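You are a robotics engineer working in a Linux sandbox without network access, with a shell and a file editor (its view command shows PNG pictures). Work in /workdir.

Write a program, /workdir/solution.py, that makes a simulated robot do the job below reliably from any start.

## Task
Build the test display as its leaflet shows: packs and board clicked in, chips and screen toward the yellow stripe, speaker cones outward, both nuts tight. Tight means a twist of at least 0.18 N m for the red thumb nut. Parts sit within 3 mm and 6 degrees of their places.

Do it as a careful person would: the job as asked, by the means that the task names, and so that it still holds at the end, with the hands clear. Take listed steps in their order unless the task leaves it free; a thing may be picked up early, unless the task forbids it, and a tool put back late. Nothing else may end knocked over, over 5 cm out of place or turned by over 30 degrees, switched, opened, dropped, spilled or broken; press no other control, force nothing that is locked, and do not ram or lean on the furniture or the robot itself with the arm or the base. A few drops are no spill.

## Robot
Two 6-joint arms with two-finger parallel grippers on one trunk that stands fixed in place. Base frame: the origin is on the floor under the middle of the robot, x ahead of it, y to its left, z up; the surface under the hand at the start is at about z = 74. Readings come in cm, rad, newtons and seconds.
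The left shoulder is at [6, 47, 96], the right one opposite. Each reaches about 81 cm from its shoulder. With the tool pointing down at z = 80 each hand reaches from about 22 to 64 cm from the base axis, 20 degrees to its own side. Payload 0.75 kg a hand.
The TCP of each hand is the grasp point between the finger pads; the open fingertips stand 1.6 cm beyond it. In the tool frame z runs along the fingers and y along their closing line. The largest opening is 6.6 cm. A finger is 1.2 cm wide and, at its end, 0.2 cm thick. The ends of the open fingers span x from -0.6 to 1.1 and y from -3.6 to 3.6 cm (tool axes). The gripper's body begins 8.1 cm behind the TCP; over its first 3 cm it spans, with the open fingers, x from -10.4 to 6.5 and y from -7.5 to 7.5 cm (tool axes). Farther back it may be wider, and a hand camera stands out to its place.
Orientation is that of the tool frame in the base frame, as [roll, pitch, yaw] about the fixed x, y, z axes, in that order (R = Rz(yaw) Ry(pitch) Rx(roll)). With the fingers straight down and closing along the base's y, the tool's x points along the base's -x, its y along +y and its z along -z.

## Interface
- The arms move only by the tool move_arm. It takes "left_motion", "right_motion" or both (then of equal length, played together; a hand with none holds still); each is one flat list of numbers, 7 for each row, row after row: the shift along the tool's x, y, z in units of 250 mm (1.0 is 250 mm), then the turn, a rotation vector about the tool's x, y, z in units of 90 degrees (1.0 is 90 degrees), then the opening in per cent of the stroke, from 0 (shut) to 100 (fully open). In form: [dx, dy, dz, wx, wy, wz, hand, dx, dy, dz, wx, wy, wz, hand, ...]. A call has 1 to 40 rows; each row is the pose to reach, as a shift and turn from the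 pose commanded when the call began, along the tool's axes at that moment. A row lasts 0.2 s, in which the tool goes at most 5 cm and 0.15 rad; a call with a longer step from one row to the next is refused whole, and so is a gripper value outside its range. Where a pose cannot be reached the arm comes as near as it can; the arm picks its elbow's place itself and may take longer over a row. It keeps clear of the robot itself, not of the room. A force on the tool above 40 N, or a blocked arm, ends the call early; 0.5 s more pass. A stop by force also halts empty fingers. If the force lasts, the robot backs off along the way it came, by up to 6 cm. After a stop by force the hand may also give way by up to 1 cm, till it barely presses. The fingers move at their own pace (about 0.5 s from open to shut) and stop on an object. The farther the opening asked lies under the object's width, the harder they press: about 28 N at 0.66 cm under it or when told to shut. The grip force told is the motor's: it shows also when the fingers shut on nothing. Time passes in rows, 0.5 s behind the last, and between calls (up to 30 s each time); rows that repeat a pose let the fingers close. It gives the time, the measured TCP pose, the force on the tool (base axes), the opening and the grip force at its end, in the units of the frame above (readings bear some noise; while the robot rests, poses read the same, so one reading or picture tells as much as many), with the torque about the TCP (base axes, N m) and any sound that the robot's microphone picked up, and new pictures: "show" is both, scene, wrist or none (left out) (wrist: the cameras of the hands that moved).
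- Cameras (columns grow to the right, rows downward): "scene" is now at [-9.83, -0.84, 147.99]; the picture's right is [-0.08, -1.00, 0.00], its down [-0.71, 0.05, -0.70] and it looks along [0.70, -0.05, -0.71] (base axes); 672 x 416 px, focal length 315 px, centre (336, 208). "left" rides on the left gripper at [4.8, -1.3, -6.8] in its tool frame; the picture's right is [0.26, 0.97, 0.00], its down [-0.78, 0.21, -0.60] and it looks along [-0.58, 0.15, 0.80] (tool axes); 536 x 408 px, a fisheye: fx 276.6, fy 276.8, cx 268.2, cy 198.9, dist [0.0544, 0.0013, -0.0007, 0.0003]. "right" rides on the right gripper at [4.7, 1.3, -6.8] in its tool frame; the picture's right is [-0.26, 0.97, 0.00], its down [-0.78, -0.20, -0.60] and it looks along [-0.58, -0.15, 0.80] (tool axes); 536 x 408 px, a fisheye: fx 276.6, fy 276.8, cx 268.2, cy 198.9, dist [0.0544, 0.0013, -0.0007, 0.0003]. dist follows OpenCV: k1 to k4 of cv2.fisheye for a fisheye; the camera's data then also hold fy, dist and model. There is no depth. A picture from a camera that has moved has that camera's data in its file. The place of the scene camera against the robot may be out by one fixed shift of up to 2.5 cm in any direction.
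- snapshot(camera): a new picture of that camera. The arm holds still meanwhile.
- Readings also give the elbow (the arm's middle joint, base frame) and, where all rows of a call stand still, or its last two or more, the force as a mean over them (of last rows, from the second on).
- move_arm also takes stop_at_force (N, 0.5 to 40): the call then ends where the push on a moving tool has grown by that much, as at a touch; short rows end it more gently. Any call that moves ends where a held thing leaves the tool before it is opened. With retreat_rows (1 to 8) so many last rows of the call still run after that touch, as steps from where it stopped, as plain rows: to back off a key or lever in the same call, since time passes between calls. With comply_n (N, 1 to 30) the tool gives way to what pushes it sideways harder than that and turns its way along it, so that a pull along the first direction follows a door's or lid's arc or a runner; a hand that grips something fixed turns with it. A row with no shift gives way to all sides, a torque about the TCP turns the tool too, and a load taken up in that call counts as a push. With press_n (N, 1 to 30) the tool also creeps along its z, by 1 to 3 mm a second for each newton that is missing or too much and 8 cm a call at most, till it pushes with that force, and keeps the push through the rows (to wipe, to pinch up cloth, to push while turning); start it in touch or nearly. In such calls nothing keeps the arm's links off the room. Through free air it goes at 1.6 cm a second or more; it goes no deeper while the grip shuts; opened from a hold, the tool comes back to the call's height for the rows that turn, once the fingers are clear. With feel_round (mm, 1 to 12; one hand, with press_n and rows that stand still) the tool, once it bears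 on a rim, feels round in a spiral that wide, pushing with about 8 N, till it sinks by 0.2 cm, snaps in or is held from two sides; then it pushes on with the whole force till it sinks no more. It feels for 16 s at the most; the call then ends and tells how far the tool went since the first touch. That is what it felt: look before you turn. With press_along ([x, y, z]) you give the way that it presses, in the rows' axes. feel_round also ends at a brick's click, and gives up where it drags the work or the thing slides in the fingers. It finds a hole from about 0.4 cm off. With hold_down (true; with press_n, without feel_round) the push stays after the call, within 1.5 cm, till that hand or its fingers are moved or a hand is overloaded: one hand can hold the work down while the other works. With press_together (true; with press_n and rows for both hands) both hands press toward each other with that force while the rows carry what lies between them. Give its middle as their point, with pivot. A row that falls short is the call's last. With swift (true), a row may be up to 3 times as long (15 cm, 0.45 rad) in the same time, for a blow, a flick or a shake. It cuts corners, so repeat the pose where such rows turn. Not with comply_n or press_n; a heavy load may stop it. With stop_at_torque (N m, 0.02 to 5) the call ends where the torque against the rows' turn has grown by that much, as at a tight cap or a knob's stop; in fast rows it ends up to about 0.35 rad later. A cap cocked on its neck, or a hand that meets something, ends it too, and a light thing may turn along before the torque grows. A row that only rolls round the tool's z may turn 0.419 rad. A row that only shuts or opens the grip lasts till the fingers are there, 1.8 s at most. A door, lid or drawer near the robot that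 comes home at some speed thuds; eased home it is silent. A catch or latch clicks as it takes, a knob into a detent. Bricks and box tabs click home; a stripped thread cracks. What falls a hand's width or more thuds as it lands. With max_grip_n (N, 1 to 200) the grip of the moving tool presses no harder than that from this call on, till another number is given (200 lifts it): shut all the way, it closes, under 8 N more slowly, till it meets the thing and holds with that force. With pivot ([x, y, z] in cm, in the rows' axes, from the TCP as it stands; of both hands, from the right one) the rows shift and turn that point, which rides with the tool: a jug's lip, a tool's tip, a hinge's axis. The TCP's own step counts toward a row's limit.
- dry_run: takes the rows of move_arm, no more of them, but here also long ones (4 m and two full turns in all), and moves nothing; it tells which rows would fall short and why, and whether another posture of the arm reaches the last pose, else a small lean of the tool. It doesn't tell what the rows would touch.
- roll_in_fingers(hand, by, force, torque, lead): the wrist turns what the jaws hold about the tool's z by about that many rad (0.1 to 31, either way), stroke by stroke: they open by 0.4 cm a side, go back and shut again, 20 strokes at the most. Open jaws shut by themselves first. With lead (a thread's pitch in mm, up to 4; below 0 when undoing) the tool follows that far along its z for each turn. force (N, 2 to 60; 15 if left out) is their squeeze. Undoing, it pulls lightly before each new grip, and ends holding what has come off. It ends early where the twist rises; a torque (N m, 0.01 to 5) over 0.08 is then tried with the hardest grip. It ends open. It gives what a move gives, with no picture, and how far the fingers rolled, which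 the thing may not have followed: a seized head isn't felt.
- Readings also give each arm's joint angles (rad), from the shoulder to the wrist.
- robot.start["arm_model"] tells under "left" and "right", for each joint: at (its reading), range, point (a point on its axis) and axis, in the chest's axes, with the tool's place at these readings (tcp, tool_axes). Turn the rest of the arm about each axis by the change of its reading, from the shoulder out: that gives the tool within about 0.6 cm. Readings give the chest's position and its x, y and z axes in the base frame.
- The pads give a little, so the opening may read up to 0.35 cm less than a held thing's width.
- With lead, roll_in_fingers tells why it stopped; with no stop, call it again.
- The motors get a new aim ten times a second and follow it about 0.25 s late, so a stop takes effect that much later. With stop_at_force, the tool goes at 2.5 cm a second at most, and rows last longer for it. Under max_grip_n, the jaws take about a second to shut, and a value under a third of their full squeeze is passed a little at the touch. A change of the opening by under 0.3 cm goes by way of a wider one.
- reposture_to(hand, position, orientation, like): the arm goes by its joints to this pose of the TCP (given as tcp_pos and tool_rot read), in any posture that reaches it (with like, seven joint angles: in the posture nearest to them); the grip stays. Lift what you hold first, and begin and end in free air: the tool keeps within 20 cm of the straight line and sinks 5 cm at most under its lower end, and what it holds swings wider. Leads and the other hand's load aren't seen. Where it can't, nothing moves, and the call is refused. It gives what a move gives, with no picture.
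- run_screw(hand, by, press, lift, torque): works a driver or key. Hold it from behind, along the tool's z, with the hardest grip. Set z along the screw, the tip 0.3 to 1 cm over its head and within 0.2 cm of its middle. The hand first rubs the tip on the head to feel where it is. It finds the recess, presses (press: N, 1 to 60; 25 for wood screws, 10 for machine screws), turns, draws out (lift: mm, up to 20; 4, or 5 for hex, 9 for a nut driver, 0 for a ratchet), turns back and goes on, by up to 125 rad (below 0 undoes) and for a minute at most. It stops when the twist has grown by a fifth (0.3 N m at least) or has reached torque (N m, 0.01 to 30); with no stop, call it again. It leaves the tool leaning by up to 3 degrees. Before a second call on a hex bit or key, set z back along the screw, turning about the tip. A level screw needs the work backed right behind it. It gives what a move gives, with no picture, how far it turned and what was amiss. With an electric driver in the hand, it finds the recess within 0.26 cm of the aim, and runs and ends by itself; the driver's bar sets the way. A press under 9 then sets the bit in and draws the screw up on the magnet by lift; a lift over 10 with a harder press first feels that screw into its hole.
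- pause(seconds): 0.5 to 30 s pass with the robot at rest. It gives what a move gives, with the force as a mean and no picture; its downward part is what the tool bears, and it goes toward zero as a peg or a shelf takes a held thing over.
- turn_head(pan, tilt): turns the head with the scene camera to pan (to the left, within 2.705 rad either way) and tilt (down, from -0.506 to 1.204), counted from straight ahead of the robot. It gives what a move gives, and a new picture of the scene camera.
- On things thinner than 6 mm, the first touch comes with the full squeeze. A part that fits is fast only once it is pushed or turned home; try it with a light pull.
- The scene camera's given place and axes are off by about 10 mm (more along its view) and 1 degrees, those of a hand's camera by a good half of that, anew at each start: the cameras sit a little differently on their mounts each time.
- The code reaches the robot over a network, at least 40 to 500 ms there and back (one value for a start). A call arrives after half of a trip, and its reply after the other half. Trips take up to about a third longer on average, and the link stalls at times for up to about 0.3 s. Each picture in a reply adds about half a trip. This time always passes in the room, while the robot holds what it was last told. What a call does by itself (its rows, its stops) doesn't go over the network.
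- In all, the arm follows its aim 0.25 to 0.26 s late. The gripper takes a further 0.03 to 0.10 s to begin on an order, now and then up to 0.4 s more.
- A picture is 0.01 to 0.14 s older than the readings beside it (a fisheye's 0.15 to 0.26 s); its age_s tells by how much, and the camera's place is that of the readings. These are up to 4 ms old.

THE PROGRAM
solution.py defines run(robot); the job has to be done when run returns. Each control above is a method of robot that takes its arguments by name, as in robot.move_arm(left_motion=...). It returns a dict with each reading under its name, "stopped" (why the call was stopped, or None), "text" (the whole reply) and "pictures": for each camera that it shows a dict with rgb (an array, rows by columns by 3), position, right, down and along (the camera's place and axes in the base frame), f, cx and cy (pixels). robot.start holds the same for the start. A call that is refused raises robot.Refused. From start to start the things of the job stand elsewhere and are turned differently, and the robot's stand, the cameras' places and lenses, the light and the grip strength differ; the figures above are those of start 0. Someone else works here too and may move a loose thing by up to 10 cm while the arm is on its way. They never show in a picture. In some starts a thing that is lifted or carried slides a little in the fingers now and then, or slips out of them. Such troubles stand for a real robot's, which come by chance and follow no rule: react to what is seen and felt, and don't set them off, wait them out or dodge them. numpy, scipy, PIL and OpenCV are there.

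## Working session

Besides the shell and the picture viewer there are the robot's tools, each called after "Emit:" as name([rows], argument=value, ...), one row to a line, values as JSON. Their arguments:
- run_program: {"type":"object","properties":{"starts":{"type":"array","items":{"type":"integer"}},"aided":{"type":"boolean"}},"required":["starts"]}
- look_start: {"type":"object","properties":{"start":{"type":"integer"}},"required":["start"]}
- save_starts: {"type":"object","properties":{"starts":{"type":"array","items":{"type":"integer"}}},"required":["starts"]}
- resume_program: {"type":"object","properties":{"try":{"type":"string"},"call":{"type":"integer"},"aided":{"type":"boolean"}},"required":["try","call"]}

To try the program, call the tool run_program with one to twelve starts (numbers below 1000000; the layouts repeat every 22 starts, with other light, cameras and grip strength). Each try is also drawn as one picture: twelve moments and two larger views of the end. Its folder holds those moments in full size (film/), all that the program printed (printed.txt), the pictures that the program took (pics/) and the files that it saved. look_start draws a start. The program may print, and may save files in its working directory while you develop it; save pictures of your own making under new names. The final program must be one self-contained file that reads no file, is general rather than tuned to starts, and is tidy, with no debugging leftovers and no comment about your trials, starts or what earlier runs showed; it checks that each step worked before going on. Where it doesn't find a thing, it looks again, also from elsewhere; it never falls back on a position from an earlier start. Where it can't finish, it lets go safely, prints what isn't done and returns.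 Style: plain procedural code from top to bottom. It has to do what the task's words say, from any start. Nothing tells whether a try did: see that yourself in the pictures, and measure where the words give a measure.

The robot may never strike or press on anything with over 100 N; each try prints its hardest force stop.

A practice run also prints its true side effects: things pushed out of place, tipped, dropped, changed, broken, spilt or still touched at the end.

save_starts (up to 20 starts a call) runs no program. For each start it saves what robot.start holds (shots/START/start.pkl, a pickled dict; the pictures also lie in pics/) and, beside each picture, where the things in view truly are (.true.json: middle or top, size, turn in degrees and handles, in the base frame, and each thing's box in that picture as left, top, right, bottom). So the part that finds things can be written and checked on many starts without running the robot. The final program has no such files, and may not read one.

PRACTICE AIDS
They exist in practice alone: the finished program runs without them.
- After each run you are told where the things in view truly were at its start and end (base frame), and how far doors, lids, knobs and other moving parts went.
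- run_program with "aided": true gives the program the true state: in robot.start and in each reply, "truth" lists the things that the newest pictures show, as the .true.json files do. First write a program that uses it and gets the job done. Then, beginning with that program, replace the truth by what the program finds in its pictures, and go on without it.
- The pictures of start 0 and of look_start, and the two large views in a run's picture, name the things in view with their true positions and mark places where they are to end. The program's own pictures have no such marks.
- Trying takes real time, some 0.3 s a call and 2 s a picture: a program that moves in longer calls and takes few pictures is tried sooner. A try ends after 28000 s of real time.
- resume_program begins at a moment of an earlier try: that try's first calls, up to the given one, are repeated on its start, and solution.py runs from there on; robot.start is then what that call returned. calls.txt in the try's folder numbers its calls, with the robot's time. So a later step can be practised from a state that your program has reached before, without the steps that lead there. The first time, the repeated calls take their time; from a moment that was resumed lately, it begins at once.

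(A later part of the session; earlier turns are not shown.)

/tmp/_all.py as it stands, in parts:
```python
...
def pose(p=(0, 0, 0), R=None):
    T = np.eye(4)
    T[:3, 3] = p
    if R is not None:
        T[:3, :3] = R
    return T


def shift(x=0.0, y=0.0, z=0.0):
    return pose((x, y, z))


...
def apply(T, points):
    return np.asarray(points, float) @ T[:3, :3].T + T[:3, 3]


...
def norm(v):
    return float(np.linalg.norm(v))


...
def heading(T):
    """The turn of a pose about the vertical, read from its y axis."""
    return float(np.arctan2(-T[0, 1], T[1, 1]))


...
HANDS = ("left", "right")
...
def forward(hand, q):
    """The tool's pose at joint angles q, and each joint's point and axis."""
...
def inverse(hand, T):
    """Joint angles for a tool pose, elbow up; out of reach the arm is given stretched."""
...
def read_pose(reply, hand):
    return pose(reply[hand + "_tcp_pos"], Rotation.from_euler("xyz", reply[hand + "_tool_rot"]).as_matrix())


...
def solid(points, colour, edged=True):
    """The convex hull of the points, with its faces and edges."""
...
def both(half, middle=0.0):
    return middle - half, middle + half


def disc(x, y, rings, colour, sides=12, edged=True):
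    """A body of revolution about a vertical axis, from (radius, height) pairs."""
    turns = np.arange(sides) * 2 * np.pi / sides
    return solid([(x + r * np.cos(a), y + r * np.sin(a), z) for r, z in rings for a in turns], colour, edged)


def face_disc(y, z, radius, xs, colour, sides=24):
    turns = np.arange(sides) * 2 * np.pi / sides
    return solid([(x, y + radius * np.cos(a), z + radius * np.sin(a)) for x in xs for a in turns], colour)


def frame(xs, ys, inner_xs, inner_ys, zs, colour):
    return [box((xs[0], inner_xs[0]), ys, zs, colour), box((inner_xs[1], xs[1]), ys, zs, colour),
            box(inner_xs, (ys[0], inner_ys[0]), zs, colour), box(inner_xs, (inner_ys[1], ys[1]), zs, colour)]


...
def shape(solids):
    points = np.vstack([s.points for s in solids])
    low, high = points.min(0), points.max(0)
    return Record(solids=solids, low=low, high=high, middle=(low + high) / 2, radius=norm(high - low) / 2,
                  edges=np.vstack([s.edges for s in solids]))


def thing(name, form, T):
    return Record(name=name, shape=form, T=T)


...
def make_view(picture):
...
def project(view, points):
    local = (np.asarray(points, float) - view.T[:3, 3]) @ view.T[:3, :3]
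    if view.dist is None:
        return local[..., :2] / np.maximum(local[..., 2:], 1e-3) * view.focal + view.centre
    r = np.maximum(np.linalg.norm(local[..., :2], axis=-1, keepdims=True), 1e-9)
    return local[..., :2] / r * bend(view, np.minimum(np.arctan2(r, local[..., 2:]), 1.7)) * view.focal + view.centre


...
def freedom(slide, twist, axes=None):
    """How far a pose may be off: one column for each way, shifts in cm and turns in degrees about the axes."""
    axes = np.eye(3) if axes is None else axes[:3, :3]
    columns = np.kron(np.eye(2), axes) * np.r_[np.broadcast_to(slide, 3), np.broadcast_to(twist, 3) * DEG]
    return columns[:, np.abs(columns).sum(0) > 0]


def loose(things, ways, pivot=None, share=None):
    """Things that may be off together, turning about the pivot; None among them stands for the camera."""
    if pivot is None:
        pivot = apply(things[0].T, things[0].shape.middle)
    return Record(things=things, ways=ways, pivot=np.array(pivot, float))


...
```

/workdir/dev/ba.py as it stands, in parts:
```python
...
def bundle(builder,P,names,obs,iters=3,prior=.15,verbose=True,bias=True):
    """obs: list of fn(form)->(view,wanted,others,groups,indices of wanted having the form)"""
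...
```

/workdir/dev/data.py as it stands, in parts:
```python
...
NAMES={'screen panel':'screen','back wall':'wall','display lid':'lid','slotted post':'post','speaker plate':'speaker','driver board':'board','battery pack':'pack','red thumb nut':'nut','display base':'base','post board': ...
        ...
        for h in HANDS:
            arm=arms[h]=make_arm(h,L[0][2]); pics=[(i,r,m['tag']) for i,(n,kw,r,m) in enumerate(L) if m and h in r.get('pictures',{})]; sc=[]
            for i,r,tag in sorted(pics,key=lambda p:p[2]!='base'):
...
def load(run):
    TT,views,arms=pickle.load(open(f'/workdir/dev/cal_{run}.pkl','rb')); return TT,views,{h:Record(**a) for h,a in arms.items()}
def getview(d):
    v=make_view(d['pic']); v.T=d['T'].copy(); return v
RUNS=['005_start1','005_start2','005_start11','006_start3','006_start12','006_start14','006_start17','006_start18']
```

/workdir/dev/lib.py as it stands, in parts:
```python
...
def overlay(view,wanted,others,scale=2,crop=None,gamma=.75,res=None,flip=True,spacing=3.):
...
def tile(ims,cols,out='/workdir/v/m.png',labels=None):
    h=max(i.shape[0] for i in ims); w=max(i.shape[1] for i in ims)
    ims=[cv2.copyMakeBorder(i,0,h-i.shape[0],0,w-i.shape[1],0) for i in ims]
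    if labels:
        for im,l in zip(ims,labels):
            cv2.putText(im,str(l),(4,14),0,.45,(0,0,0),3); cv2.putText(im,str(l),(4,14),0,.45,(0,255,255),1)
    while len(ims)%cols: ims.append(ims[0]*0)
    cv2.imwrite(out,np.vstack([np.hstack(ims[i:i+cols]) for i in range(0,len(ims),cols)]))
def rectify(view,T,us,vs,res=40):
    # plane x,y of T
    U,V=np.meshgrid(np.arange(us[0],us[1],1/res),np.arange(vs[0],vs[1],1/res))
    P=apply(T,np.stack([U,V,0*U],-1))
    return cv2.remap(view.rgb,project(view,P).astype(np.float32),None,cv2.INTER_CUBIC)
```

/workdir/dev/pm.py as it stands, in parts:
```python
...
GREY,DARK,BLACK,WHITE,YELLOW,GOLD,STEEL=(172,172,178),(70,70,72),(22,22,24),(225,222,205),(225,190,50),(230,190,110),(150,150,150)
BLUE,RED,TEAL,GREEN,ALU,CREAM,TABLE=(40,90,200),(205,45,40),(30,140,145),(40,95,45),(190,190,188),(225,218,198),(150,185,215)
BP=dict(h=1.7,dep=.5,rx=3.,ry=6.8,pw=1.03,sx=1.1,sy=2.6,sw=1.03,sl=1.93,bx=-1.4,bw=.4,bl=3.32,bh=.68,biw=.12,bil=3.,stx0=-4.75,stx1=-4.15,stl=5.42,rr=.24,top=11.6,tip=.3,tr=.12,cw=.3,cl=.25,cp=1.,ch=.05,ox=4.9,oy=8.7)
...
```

View /workdir/v/m.png

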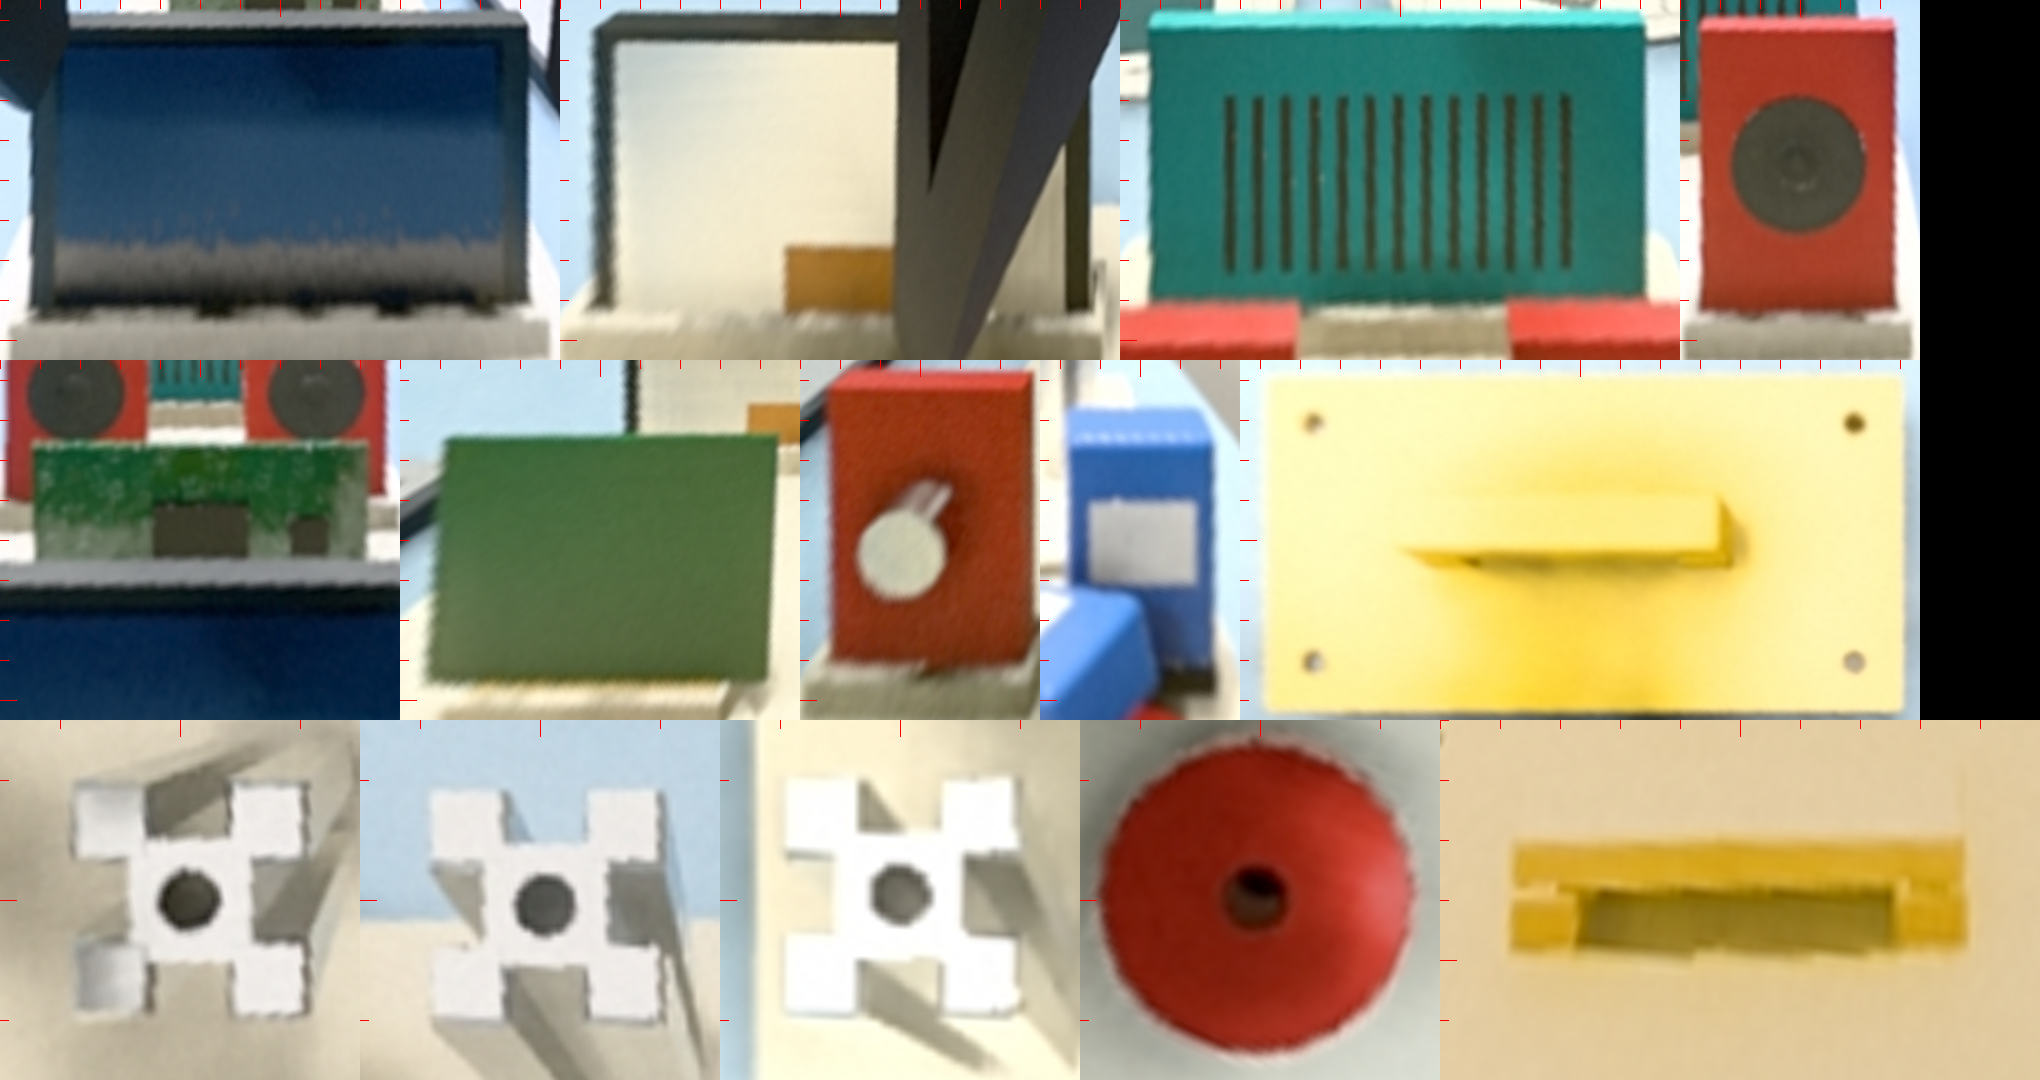

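```bash
cd /workdir/dev && cat > t8.py <<'E'
from data import *
import collections
ims=[];lab=[]
for run in ['006_start3','006_start12']:
    TT,views,arms=load(run)
    print([(n,np.round(T[:3,3],1),round(heading(T)/DEG),t) for n,T,t in TT])
    print([(k,d['h'][0],d['tag']) for k,d in enumerate(views)])
E
python3 t8.py
```

```text
[('screen', array([34.9, 13.1, 74.6]), 1, 0), ('wall', array([55.9, 13.4, 74.6]), 1, 0), ('lid', array([53. , -9.6, 75.5]), -6, 0), ('post', array([ 50.6, -25.7,  74.6]), 1, 0), ('post', array([ 50.8, -32.7,  74.6]), 1, 0), ('post', array([ 56.1, -25.6,  74.6]), 1, 0), ('post', array([ 56.3, -32.6,  74.6]), 1, 0), ('speaker', array([49.2, 17.4, 74.6]), 1, 0), ('speaker', array([49.3,  9.2, 74.6]), 1, 0), ('board', array([41.6, 13.2, 74.7]), 1, 3), ('pack', array([ 36.5, -22.7,  72.3]), -174, 90), ('nut', array([ 36.1, -26.1,  74.6]), -179, 0), ('pack', array([ 43.3, -33. ,  74.6]), 1, 0), ('nut', array([ 36.3, -33.1,  74.6]), -179, 0), ('base', array([40.5, -9.5, 74. ]), 0, 0), ('tray', array([ 45.7, -29.3,  74. ]), 1, 0), ('rest', array([53. , -9.6, 74. ]), -6, 0), ('rack', array([45.4, 13.2, 74. ]), 1, 0)]
[(0, 'l', 'open'), (1, 'l', 'open'), (2, 'l', 'open'), (3, 'l', 'base'), (4, 'l', 'base'), (5, 'l', 'base'), (6, 'l', 'base'), (7, 'l', 'base'), (8, 'l', 'base'), (9, 'l', 'base'), (10, 'l', 'screen panel'), (11, 'l', 'screen panel'), (12, 'l', 'screen panel'), (13, 'l', 'driver board'), (14, 'l', 'driver board'), (15, 'l', 'driver board'), (16, 'l', 'speaker plate'), (17, 'l', 'speaker plate'), (18, 'l', 'speaker plate'), (19, 'l', 'speaker plate'), (20, 'l', 'back wall'), (21, 'l', 'back wall'), (22, 'l', 'back wall'), (23, 'l', 'display lid'), (24, 'l', 'display lid'), (25, 'l', 'display lid'), (26, 'r', 'open'), (27, 'r', 'open'), (28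, 'r', 'open'), (29, 'r', 'base'), (30, 'r', 'base'), (31, 'r', 'base'), (32, 'r', 'base'), (33, 'r', 'base'), (34, 'r', 'base'), (35, 'r', 'base'), (36, 'r', 'display lid'), (37, 'r', 'display lid'), (38, 'r', 'display lid'), (39, 'r', 'slotted post'), (40, 'r', 'slotted post'), (41, 'r', 'slotted post'), (42, 'r', 'slotted post'), (43, 'r', 'battery pack'), (44, 'r', 'battery pack'), (45, 'r', 'battery pack'), (46, 'r', 'battery pack'), (47, 'r', 'red thumb nut'), (48, 'r', 'red thumb nut'), (49, 'r', 'red thumb nut'), (50, 'r', 'red thumb nut')]
[('screen', array([29.7, 23.9, 74.6]), 0, 0), ('wall', array([50.7, 23.8, 74.6]), 0, 0), ('lid', array([51.1,  4.9, 75.5]), -1, 0), ('post', array([ 46.3, -16.3,  74.6]), -5, 0), ('post', array([ 45.7, -23.3,  74.6]), -5, 0), ('post', array([ 51.8, -16.8,  74.6]), -5, 0), ('post', array([ 51.2, -23.8,  74.6]), -5, 0), ('speaker', array([44. , 27.9, 74.6]), 0, 0), ('speaker', array([44. , 19.7, 74.6]), 0, 0), ('board', array([36.4, 23.8, 74.7]), 0, 3), ('pack', array([ 38.8, -15.6,  74.6]), -5, 0), ('nut', array([ 31.9, -15.1,  74.6]), 175, 0), ('pack', array([ 31.5, -19.1,  72.3]), -178, 90), ('nut', array([ 29.4, -26. ,  74.4]), 140, 49), ('base', array([35.5,  0.5, 74. ]), 0, 0), ('rack', array([40.2, 23.8, 74. ]), 0, 0), ('tray', array([ 41. , -19.4,  74. ]), -5, 0), ('rest', array([51.1,  4.9, 74. ]), -1, 0)]
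[(0, 'l', 'open'), (1, 'l', 'open'), (2, 'l', 'open'), (3, 'l', 'base'), (4, 'l', 'base'), (5, 'l', 'base'), (6, 'l', 'base'), (7, 'l', 'base'), (8, 'l', 'base'), (9, 'l', 'base'), (10, 'l', 'screen panel'), (11, 'l', 'screen panel'), (12, 'l', 'screen panel'), (13, 'l', 'driver board'), (14, 'l', 'driver board'), (15, 'l', 'driver board'), (16, 'l', 'speaker plate'), (17, 'l', 'speaker plate'), (18, 'l', 'speaker plate'), (19, 'l', 'speaker plate'), (20, 'l', 'back wall'), (21, 'l', 'back wall'), (22, 'l', 'back wall'), (23, 'l', 'display lid'), (24, 'l', 'display lid'), (25, 'l', 'display lid'), (26, 'r', 'open'), (27, 'r', 'open'), (28, 'r', 'open'), (29, 'r', 'base'), (30, 'r', 'base'), (31, 'r', 'base'), (32, 'r', 'base'), (33, 'r', 'base'), (34, 'r', 'base'), (35, 'r', 'base'), (36, 'r', 'display lid'), (37, 'r', 'display lid'), (38, 'r', 'display lid'), (39, 'r', 'slotted post'), (40, 'r', 'slotted post'), (41, 'r', 'slotted post'), (42, 'r', 'slotted post'), (43, 'r', 'battery pack'), (44, 'r', 'battery pack'), (45, 'r', 'battery pack'), (46, 'r', 'battery pack'), (47, 'r', 'red thumb nut'), (48, 'r', 'red thumb nut'), (49, 'r', 'red thumb nut'), (50, 'r', 'red thumb nut')]
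```

```bash
cd /workdir/dev && cat > t8.py <<'E'
from data import *
ims=[];lab=[]
for run,ks in [('006_start3',[14,15,17,21,37,41]),('006_start12',[38,44,46,48,50,40])]:
    TT,views,arms=load(run)
    for k in ks:
        im=views[k]['pic']['rgb']; ims.append(cv2.rotate(np.ascontiguousarray(im[...,::-1]),cv2.ROTATE_180)); lab.append(run[4:]+' %d'%k)
tile(ims,3,labels=lab)
E
python3 t8.py
```

```text
(no output)
```

View /workdir/v/m.png

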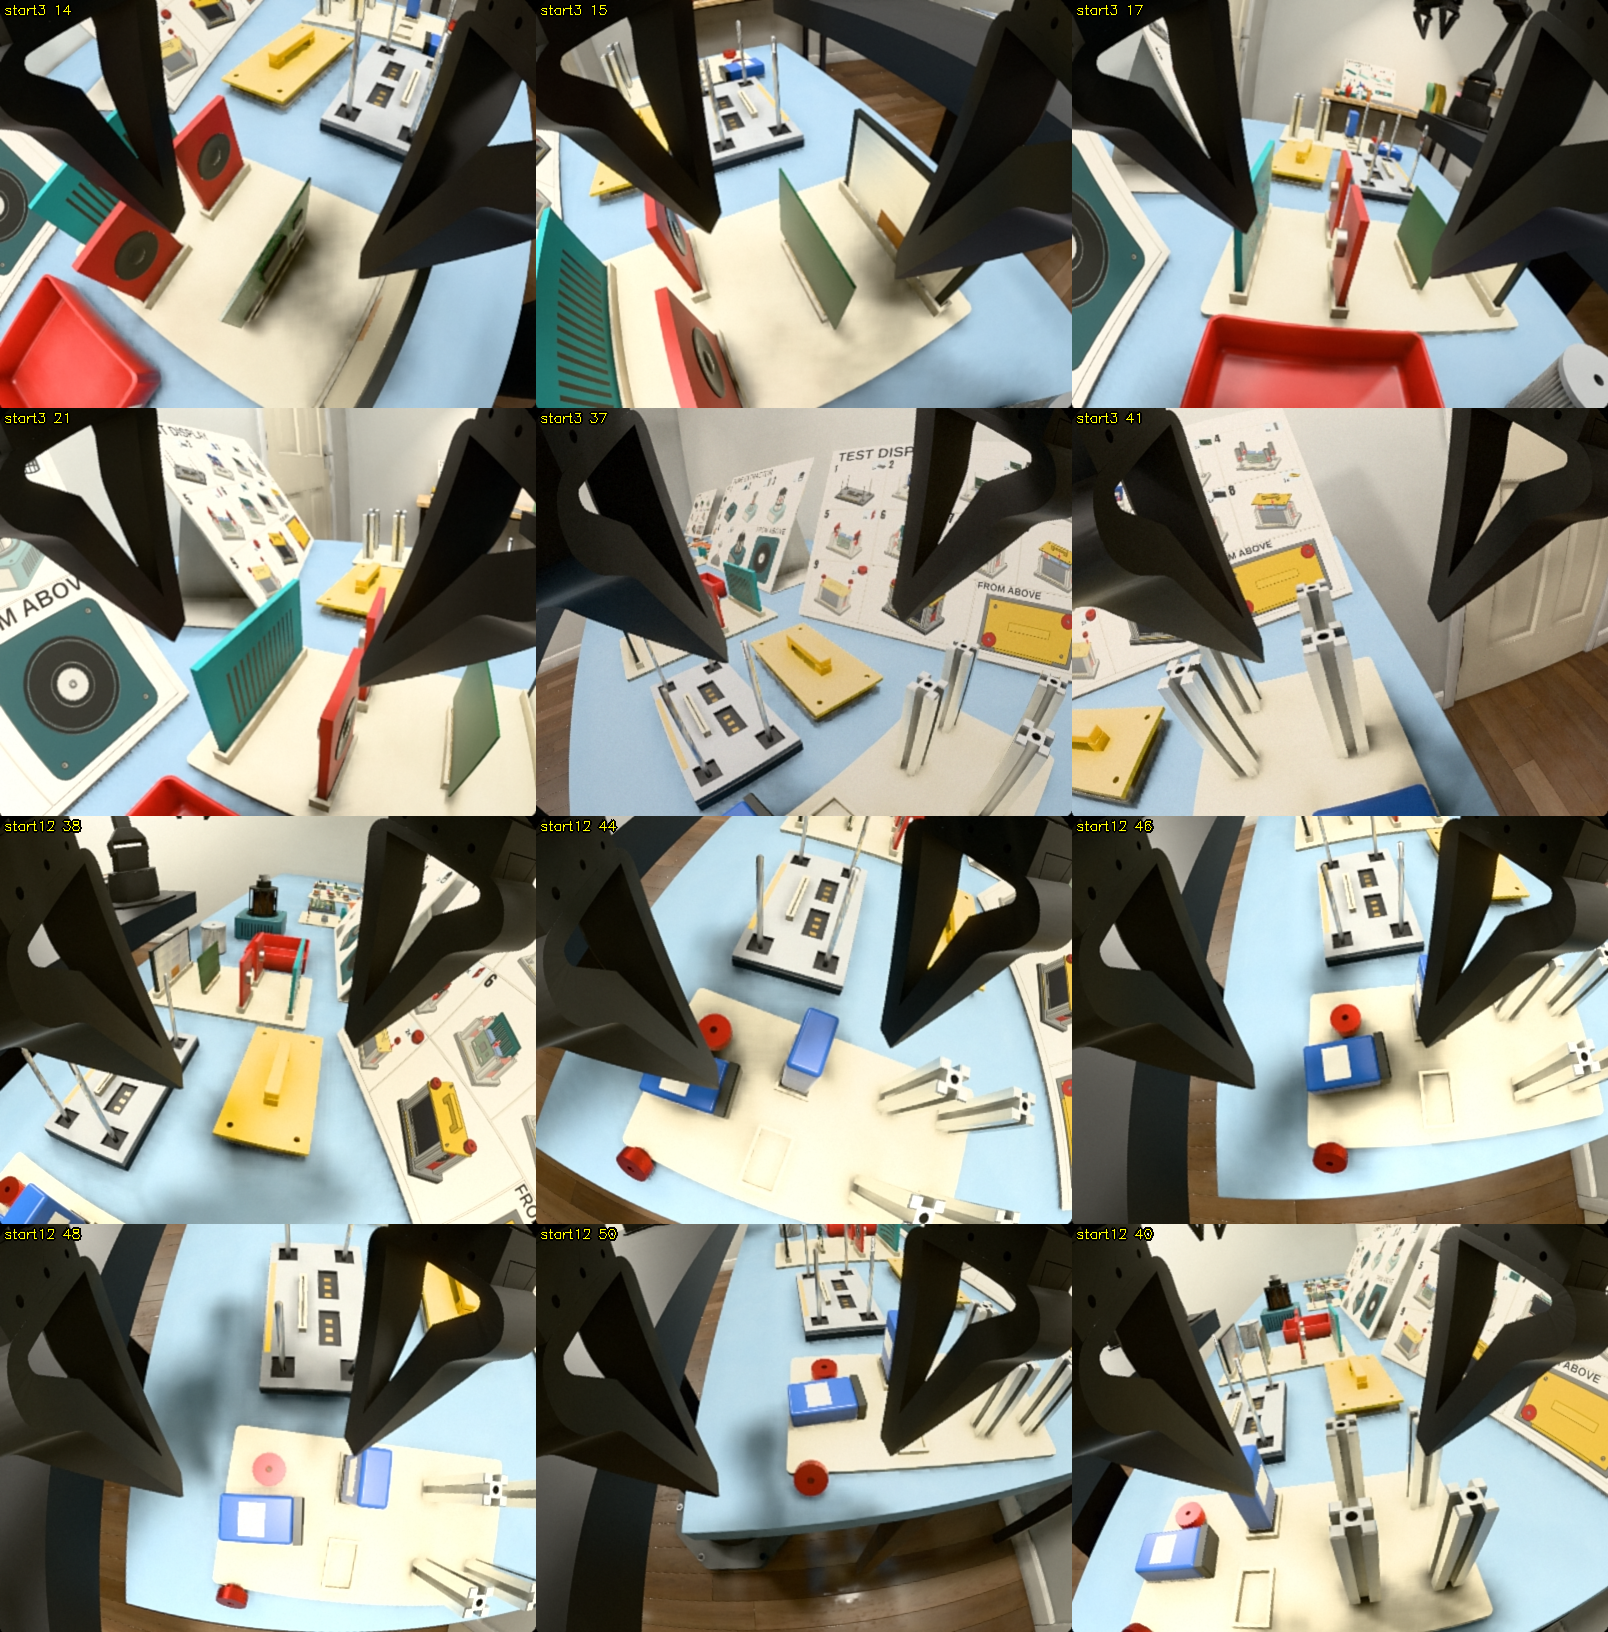

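```bash
cd /workdir/dev && cat >> pm.py <<'E'
NAVY,ORANGE,SLATE=(20,60,110),(200,130,30),(55,55,58)
def outline(xs,ys,r,zs,colour):
    c=r*.3
    ring=[(x+sx*a,y+sy*b) for x,sx in zip(xs,(1,-1)) for y,sy in zip(ys,(1,-1)) for a,b in((0,r),(c,c),(r,0))]
    return solid([(x,y,z) for x,y in ring for z in zs],colour)
PP=dict(
 screen=dict(t=.25,w=6.25,h=7.9,fw=5.6,f0=.6,f1=7.4,bw=5.7,b0=.5,b1=7.45,cw=1.4,c1=2.35),
 wall=dict(t=.25,w=6.25,h=7.9,sp=.7,sw=.12,s0=1.7,s1=6.1),
 speaker=dict(t=.25,w=2.45,h=7.9,cz=4.3,cr=1.7,cx=.33,mr=1.,mx=.85),
 board=dict(t=.08,w=4.2,h=6.4,z0=.7,tw=2.9,cw=1.2,c0=2.6,c1=5.,cx=.3,dy0=-3.1,dy1=-2.2,d0=3.5,d1=4.6),
 pack=dict(t=1.,w=1.9,h=6.6,f=.8,r=.2,lw=1.35,l0=2.9,l1=5.,ft=1.,fw=1.9),
 post=dict(w=1.,s=.3,c=.5,r=.27,h=8.5),
 nut=dict(r=1.3,h=1.5,b=.1,hr=.27),
 lid=dict(a=4.2,b=8.,t=.4,hr=.28,hx=3.,hy=6.8,bw=.5,bl=3.8,b0=1.6,b1=2.4,ll=2.8),
 rack=dict(a=13.,b=7.8,h=.6,s0=-10.5,s1=-3.8,s2=3.8,s3=10.5,sy=4.1,sh=1.4,sw=.6,sl=6.6,kl=2.8,bw=.45,bl=3.3),
 tray=dict(a=13.,b=7.,h=.6,px=-2.5,py=3.6,pw=1.3,pl=2.2,ph=1.1))
def screen_shape(p):
    p=Record(**p); return shape([box(both(p.t),both(p.w),(0,p.h),SLATE),box((-p.t-.01,-p.t),both(p.fw),(p.f0,p.f1),NAVY),box((p.t,p.t+.01),both(p.bw),(p.b0,p.b1),CREAM),box((p.t,p.t+.02),both(p.cw),(.5,p.c1),ORANGE)])
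def wall_shape(p):
    p=Record(**p); return shape([box(both(p.t),both(p.w),(0,p.h),TEAL)]+[box(both(p.t+.01),both(p.sw,k*p.sp),(p.s0,p.s1),SLATE) for k in range(-6,7)])
def speaker_shape(p):
    p=Record(**p); return shape([box(both(p.t),both(p.w),(0,p.h),RED),face_disc(0,p.cz,p.cr,(-p.cx,0),SLATE),face_disc(0,p.cz,p.mr,(0,p.mx),ALU)])
def board_shape(p):
    p=Record(**p); return shape([box(both(p.t),both(p.w),(p.z0,p.h),GREEN),box(both(p.t),both(p.tw),(0,p.z0),GOLD),box((-p.cx,0),both(p.cw),(p.c0,p.c1),SLATE),box((-p.cx,0),(p.dy0,p.dy1),(p.d0,p.d1),SLATE)])
def pack_shape(p):
    p=Record(**p); r=p.r; c=.3*r
    body=solid([(sx*(p.t-a),sy*(p.w-b),z) for sx in(-1,1) for sy in(-1,1) for a,b,z in((0,r,p.f),(r,0,p.f),(c,c,p.f),(0,r,p.h-r),(r,0,p.h-r),(c,c,p.h-r),(c,r,p.h-c),(r,c,p.h-c),(r,r,p.h))],BLUE)
    return shape([body,box(both(p.ft),both(p.fw),(0,p.f),SLATE),box(both(p.t+.01),both(p.lw),(p.l0,p.l1),WHITE)])
def post_shape(p):
    p=Record(**p); return shape([box((a*p.s,a*p.w),(b*p.s,b*p.w),(0,p.h),ALU) for a in(-1,1) for b in(-1,1)]+[box(both(p.c),both(p.c),(0,p.h),ALU),disc(0,0,[(p.r,1),(p.r,p.h+.005)],DARK)])
def nut_shape(p):
    p=Record(**p); return shape([disc(0,0,[(p.r-p.b,0),(p.r,p.b),(p.r,p.h-p.b),(p.r-p.b,p.h)],RED,24),disc(0,0,[(p.hr,-.005),(p.hr,p.h+.005)],(60,20,20))])
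def lid_shape(p):
    p=Record(**p); return shape([box(both(p.a),both(p.b),(0,p.t),YELLOW),box(both(p.bw),both(p.bl),(p.b0,p.b1),YELLOW)]+[box(both(p.bw),(s*p.ll,s*p.bl),(p.t,p.b0),YELLOW) for s in(-1,1)]+[disc(a*p.hx,b*p.hy,[(p.hr,0),(p.hr,p.t+.005)],(120,95,30)) for a in(-1,1) for b in(-1,1)])
def rack_shape(p):
    p=Record(**p); return shape([outline(both(p.a),both(p.b),.6,(0,p.h),CREAM)]+[box(both(w,x),both(l,y),(p.h,p.sh),CREAM) for x,y,w,l in((p.s0,0,p.sw,p.sl),(p.s3,0,p.sw,p.sl),(p.s1,0,p.bw,p.bl),(p.s2,p.sy,p.sw,p.kl),(p.s2,-p.sy,p.sw,p.kl))])
def tray_shape(p):
    p=Record(**p); return shape([outline(both(p.a),both(p.b),.6,(0,p.h),CREAM)]+[s for k in(-1,1) for s in frame(both(p.pw,p.px),both(p.pl,k*p.py),both(1.05,p.px),both(1.95,k*p.py),(p.h,p.ph),CREAM)])
PP['base']=BP
BUILD={n:globals()[n+'_shape'] for n in PP}
FPAR=dict(x0=-.6,x1=.6,t=.2,y0=.056,y1=.26,xa=-1.81,xb=1.84,tb=2.46)
def fingers(T,w):
    S=[solid([(x,s*(w/2+y),z) for x,y,z in [(-.6,0,1.6),(.6,0,1.6),(-.6,.2,1.6),(.6,.2,1.6),(-2.3,.2,-6),(2.3,.2,-6),(-2.3,3.3,-6),(2.3,3.3,-6)]],BLACK) for s in(-1,1)]
    S+=[solid([(x,s*(w/2+y),z) for x,y,z in [(1.3,.1,-1.5),(1.3,1.5,-1.5),(3.8,.2,-4.3),(3.8,2.6,-4.3),(1,.2,-7),(1,3.5,-7),(3.5,.2,-7),(3.5,3.5,-7)]],BLACK) for s in(-1,1)]
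    return thing('fingers',shape(S),T)
E
cat > t9.py <<'E'
from data import *
SH={n:BUILD[n](PP[n]) for n in PP}
name=sys.argv[1]; names=sys.argv[2].split(','); obs=[]; keep=[]
for run in RUNS[3:]:
    TT,views,arms=load(run)
    TH=[thing(n,SH[n],T@(shift(x=-.25) if n=='speaker' else shift(x=.1) if n=='board' else np.eye(4))) for n,T,t in TT if n in SH and t<5]
    for it in TH:
        if it.name!=name: continue
        c=apply(it.T,it.shape.middle); cand=[]
        for d in views:
            v=Record(T=d['T'],dist=d['pic']['dist'],focal=np.array([276.6,276.8]),centre=np.array([267.7,198.4]))
            p=project(v,c)
            if d['w']>6 and 60<p[0]<476 and 80<p[1]<370: cand.append((norm(c-d['T'][:3,3]),d))
        cand.sort(key=lambda x:x[0])
        n=sum(t.name==name for t in TH)
        for _,d in cand[:max(2,8//n)]:
            def ob(form,d=d,it=it,TH=TH,memo={}):
                v=getview(d); w=thing(name,form,memo.get((id(d),id(it)),it.T)); oth=[t for t in TH if t is not it]+[table,fingers(d['tool'],d['w'])]
                if (id(d),id(it)) not in memo: 
                    fit(v,[w],oth,[loose([w],freedom([.15,.15,.08],[.3,2.5 if name=='board' else .5,1],w.T),w.T[:3,3])],search=3); memo[id(d),id(it)]=w.T
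                return v,[w],oth,[loose([w],freedom(.04,.2,w.T))]
            obs.append(ob)
P=bundle(BUILD[name],PP[name],names,obs,iters=3,prior=.1)
form=BUILD[name](P); ims=[]
for ob in obs[::max(1,len(obs)//int(sys.argv[3]))][:int(sys.argv[3])]:
    v,w,o,g=ob(form); r=fit(v,w,o,g,search=0); c=apply(w[0].T,form.middle)
    sc=min(3,190/(form.radius*276/norm(c-v.T[:3,3])))
    ims.append(overlay(v,w,o,sc,(c,(400,400)),res=r))
    cv2.putText(ims[-1],'%.2f'%r.score,(4,14),0,.5,(0,255,255),1)
cv2.imwrite(f'/workdir/v/p_{name}.png',np.hstack(ims))
E
(python3 t9.py screen t,w,fw,f0,f1,bw,b0,b1,cw,c1 4; python3 t9.py wall t,w,sp,sw,s0,s1 4; python3 t9.py speaker t,w,cz,cr,cx,mr,mx 4; python3 t9.py board t,w,z0,tw,cw,c0,c1,cx,dy0,dy1,d0,d1 4) > /tmp/a.txt 2>&1 &
(python3 t9.py pack t,w,f,r,lw,l0,l1,ft,fw 4; python3 t9.py post w,s,c,r 4; python3 t9.py nut r,h,b,hr 4; python3 t9.py lid a,b,t,hr,hx,hy,bw,bl,b0,b1,ll 4) > /tmp/b.txt 2>&1; wait; cat /tmp/a.txt /tmp/b.txt
```

```text
n 34 score 0.735 rms 0.33 bias -0.10 t=0.262(1) w=6.265(5) fw=5.558(7) f0=0.523(72) f1=7.364(4) bw=5.629(6) b0=0.363(78) b1=7.563(8) cw=1.465(9) c1=2.567(13)
n 39 score 0.811 rms 0.27 bias -0.23 t=0.274(0) w=6.200(4) sp=0.695(0) sw=0.150(1) s0=1.791(10) s1=6.195(5)
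n 40 score 0.771 rms 0.43 bias -0.11 t=0.275(1) w=2.439(3) cz=4.472(11) cr=1.764(4) cx=0.292(4) mr=0.977(11) mx=0.939(8)
n 39 score 0.670 rms 0.54 bias -0.31 t=0.014(1) w=4.186(5) z0=0.638(13) tw=2.960(29) cw=1.190(6) c0=2.742(22) c1=5.001(14) cx=0.281(6) dy0=-3.169(15) dy1=-2.193(11) d0=3.679(24) d1=4.658(22)
n 30 score 0.694 rms 0.53 bias -0.02 t=0.986(4) w=1.871(5) f=0.902(14) r=0.134(13) lw=1.298(7) l0=3.030(16) l1=5.075(13) ft=0.995(6) fw=1.949(8)
n 40 score 0.558 rms 0.56 bias -0.33 w=0.978(1) s=0.327(2) c=0.533(3) r=0.248(3)
n 39 score 0.704 rms 0.51 bias -0.04 r=1.345(2) h=1.177(14) b=0.004(3) hr=0.254(5)
n 40 score 0.714 rms 0.34 bias 0.05 a=4.200(2) b=7.980(4) t=0.441(8) hr=0.269(4) hx=2.978(5) hy=6.768(5) bw=0.648(3) bl=3.746(6) b0=1.908(23) b1=2.278(12) ll=2.649(18)
```

```bash
cd /workdir/dev && python3 -c "
from lib import *
ims=[cv2.resize(cv2.imread(f'/workdir/v/p_{n}.png'),None,fx=.62,fy=.62,interpolation=cv2.INTER_AREA) for n in 'screen wall speaker board pack post nut lid'.split()]
tile(ims,2)"
```

```text
(no output)
```

View /workdir/v/m.png

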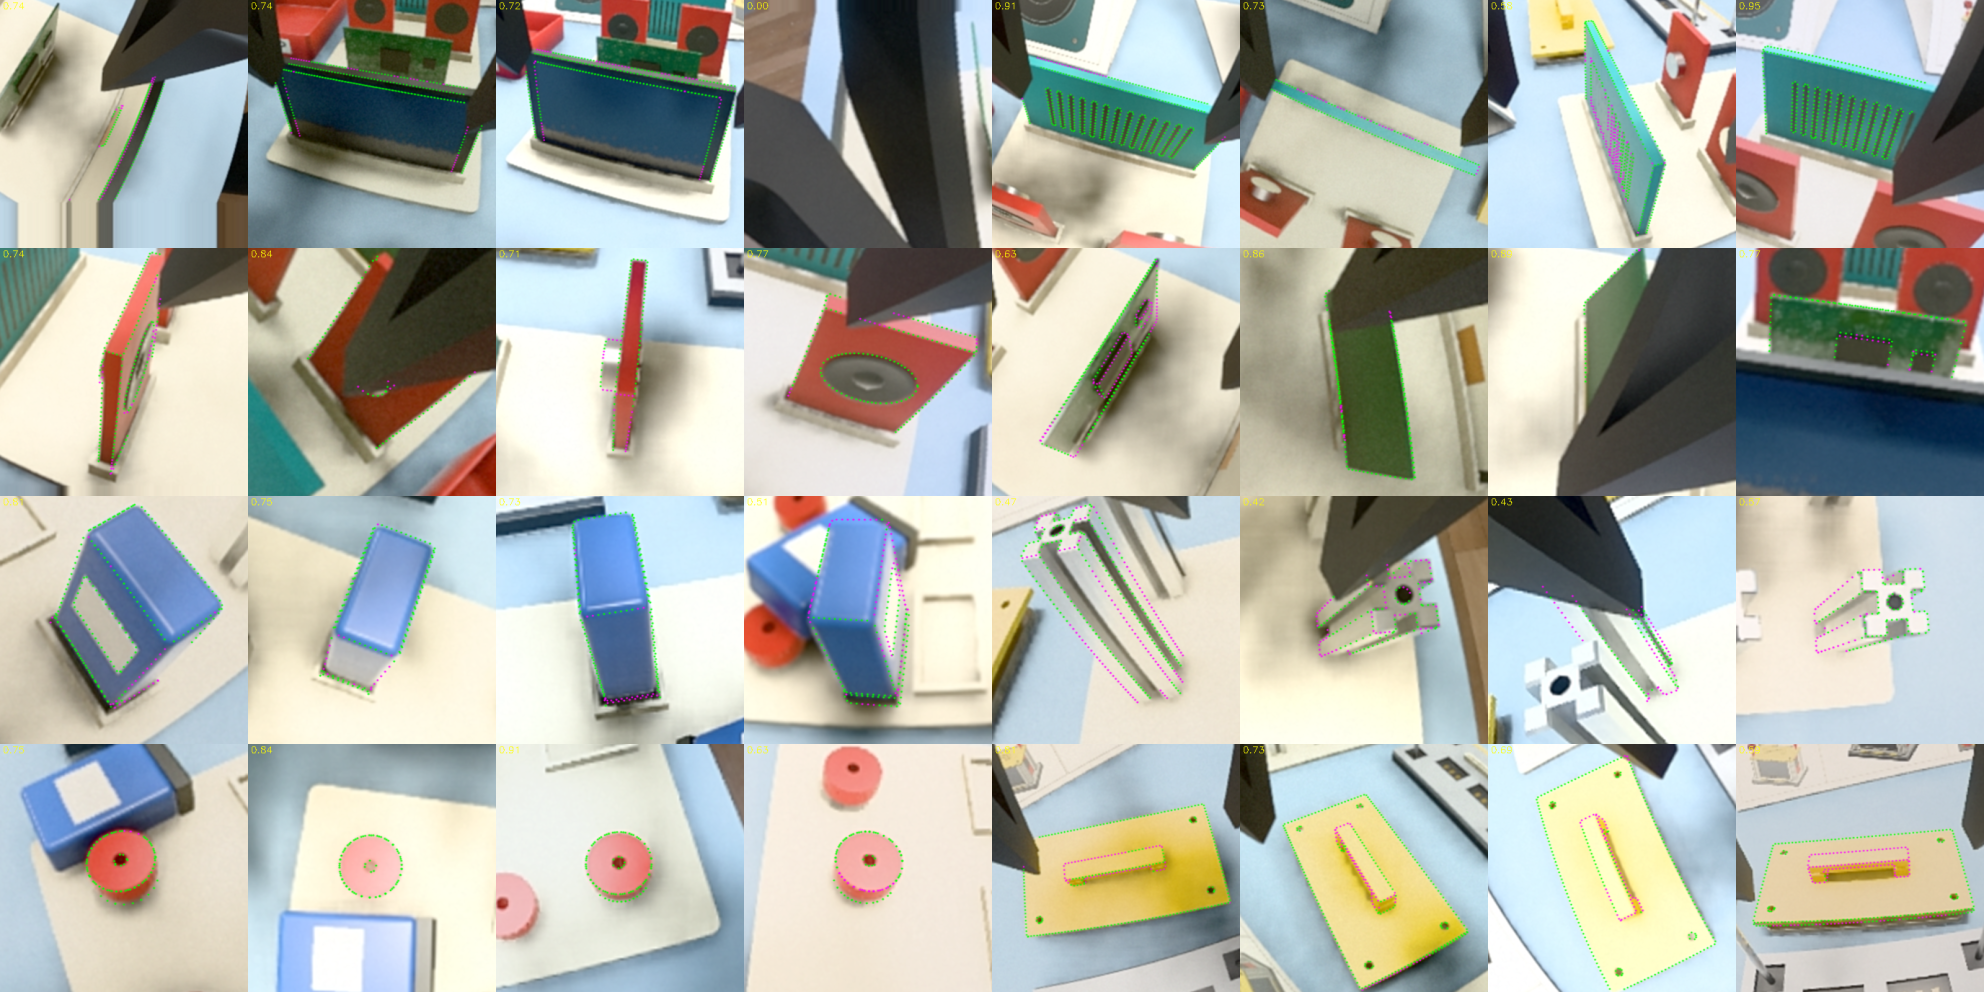

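```bash
cd /workdir/dev && python3 - <<'E'
from data import *
import json
seen={}
for s in range(22):
    tr=json.load(open(glob.glob(f'/workdir/shots/{s}/**/*scene*.true.json',recursive=True)[0]))
    if s==0: print(type(tr), list(tr.keys()) if isinstance(tr,dict) else tr[0])
    items=tr['things'] if isinstance(tr,dict) else tr
    b=[x for x in items if x['name']=='display base'][0]['centre']
    print(s,b[:2],' | '.join('%s %s %s y%d'%(x['name'][:12],np.round(np.array(x['centre'])-[b[0],b[1],74]).astype(int).tolist(),np.round(x['size']).astype(int).tolist(),x['yaw']) for x in items if x['name'] not in NAMES and abs(x['centre'][1]-b[1])<60) if s<7 else '')
E
```

```text
<class 'dict'> ['time_s', 'things']
0 [40.5, 10.5] 
1 [40.5, 0.5] 
2 [40.5, 0.5] 
3 [40.5, -9.5] 
4 [45.5, 5.5] 
5 [40.5, 0.5] 
6 [40.5, 5.5] 
7 [40.5, 0.5] Traceback (most recent call last):
  File "<stdin>", line 8, in <module>
IndexError: list index out of range
```

```bash
cd /workdir/dev && cat > t10.py <<'E'
from lib import *
D=[]
def grav(h,q):
    T,P,A=forward(h,q); W=P[3]
    masses=[(.8,(P[1]+P[2])/2),(.8,(P[2]+W)/2),(.9,W+T[:3,2]*8)]
    first=[0,0,1,2,2,2]
    return np.array([sum(np.cross((c-P[j])/100,[0,0,-9.81*m])@A[j] for m,c in masses[first[j]:]) for j in range(6)])
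for ri,run in enumerate(sorted(glob.glob('/workdir/runs/00[456]*/log.pkl'))):
    L=pickle.load(open(run,'rb')); prev={h:inverse(h,read_pose(L[0][2],h)) for h in HANDS}
    for n,kw,r,m in L[1:]:
        if 'left_tcp_pos' not in r: continue
        for h in HANDS:
            q=inverse(h,read_pose(r,h))
            if n=='move_arm' and h+'_motion' in kw and kw[h+'_motion'][-7:]==kw[h+'_motion'][-14:-7]:
                qc=inverse(h,m['cmd'][h])
                if np.abs(q-qc).max()<.06: D.append((ri,h=='left',q,q-qc,q-prev[h],grav(h,q),np.array(r[h+'_ft_force'])))
            prev[h]=q
    del L
pickle.dump(D,open('fr.pkl','wb'))
ri,hl,Q,E,M,G,F=map(np.array,zip(*D)); print(len(D))
for j in range(6):
    ok=np.abs(M[:,j])>.05; s=np.sign(M[ok,j]); g=G[ok,j]
    A=np.c_[np.ones(ok.sum()),g,s,s*np.abs(g)]; x=np.linalg.lstsq(A,E[ok,j]*1e3,rcond=None)[0]; r=E[ok,j]*1e3-A@x
    print(j,ok.sum(),'coef',x,'rms %.1f med %.1f'%(r.std(),np.median(np.abs(r))),'g range',g.min().round(1),g.max().round(1))
    if j in(1,2):
      for k in range(ri.max()+1):
        for h in(0,1):
            sel=(ri[ok]==k)&(hl[ok]==h)
            if sel.sum()>8: print('   ',k,h,'up %.1f dn %.1f'%(np.median(r[sel&(s>0)]),np.median(r[sel&(s<0)])),end=';')
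      print()
E
python3 t10.py
```

```text
665
0 329 coef [-0.94  0.   -0.31  0.  ] rms 3.6 med 2.1 g range 0.0 0.0
1 333 coef [-6.24  1.55 -6.5  -0.41] rms 7.4 med 4.0 g range 1.4 9.8
    1 0 up -3.6 dn 2.1;    1 1 up -3.0 dn 1.1;    2 0 up 5.1 dn 2.3;    2 1 up -5.6 dn -3.9;    3 0 up 0.6 dn 2.1;    3 1 up -1.6 dn 0.8;    4 0 up 0.2 dn 1.0;    4 1 up -1.2 dn 1.7;    5 0 up 2.6 dn 5.6;    5 1 up 1.5 dn 6.5;    6 0 up 0.7 dn 4.0;    6 1 up -4.5 dn -0.8;    7 0 up 5.3 dn 4.2;    7 1 up -4.7 dn -1.1;    8 0 up -1.4 dn 1.4;    8 1 up -4.3 dn -5.6;
2 356 coef [ -4.92   1.42 -25.84   6.36] rms 9.2 med 4.4 g range 2.6 4.1
    1 0 up -2.9 dn 1.3;    1 1 up -0.7 dn 5.4;    2 0 up -2.2 dn -6.5;    2 1 up 6.1 dn 7.5;    3 0 up -5.8 dn -1.9;    3 1 up -1.7 dn 2.9;    4 0 up -2.4 dn 3.6;    4 1 up 1.9 dn 0.6;    5 0 up -3.2 dn 0.6;    5 1 up -2.8 dn -3.5;    6 0 up -1.1 dn -0.7;    6 1 up -0.2 dn 3.6;    7 0 up -0.4 dn 3.1;    7 1 up 5.4 dn -0.3;    8 0 up -0.8 dn 2.6;    8 1 up 2.3 dn 3.8;
3 313 coef [  1.15 -12.92  -2.52   6.87] rms 6.1 med 3.6 g range -0.5 0.4
4 331 coef [ 0.18  4.24 -1.28  5.09] rms 6.6 med 3.8 g range -0.3 0.4
5 378 coef [-0.8   0.   -2.06 -0.  ] rms 5.8 med 3.2 g range -0.0 0.0
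```

```bash
cd /workdir/dev && cat >> lib.py <<'E'
def shot(s):
    import json
    st=pickle.load(open(f'/workdir/shots/{s}/start.pkl','rb')); tr=[]
    for f in glob.glob(f'/workdir/shots/{s}/**/*.true.json',recursive=True):
        for x in json.load(open(f))['things']:
            if not any(x['name']==y['name'] and x['centre']==y['centre'] for y in tr): tr.append(x)
    return st,tr
E
python3 - <<'E'
from data import *
ims=[]
for s in (0,4,10,12,16,18):
    st,tr=shot(s); v=make_view(st['pictures']['scene'])
    im=rectify(v,pose([0,0,74],np.array([[0,-1,0],[-1,0,0],[0,0,-1.]])),(-70,55),(-100,-15),5).clip(0,255).astype(np.uint8)[...,::-1].copy()
    for x in range(20,100,10): cv2.line(im,(0,(100-x)*5),(625,(100-x)*5),(0,0,255),1); cv2.putText(im,str(x),(0,(100-x)*5),0,.4,(0,0,255))
    for y in range(-40,70,20): cv2.putText(im,str(y),((70-y)*5,420),0,.4,(0,0,255))
    ims.append(im)
tile(ims,3,labels=(0,4,10,12,16,18))
print(sorted({x['name'] for s in range(22) for x in shot(s)[1]}))
E
```

```text
['back wall', 'battery pack', 'display base', 'display lid', 'driver board', 'panel rack', 'post board', 'red thumb nut', 'screen panel', 'slotted post', 'speaker plate']
```

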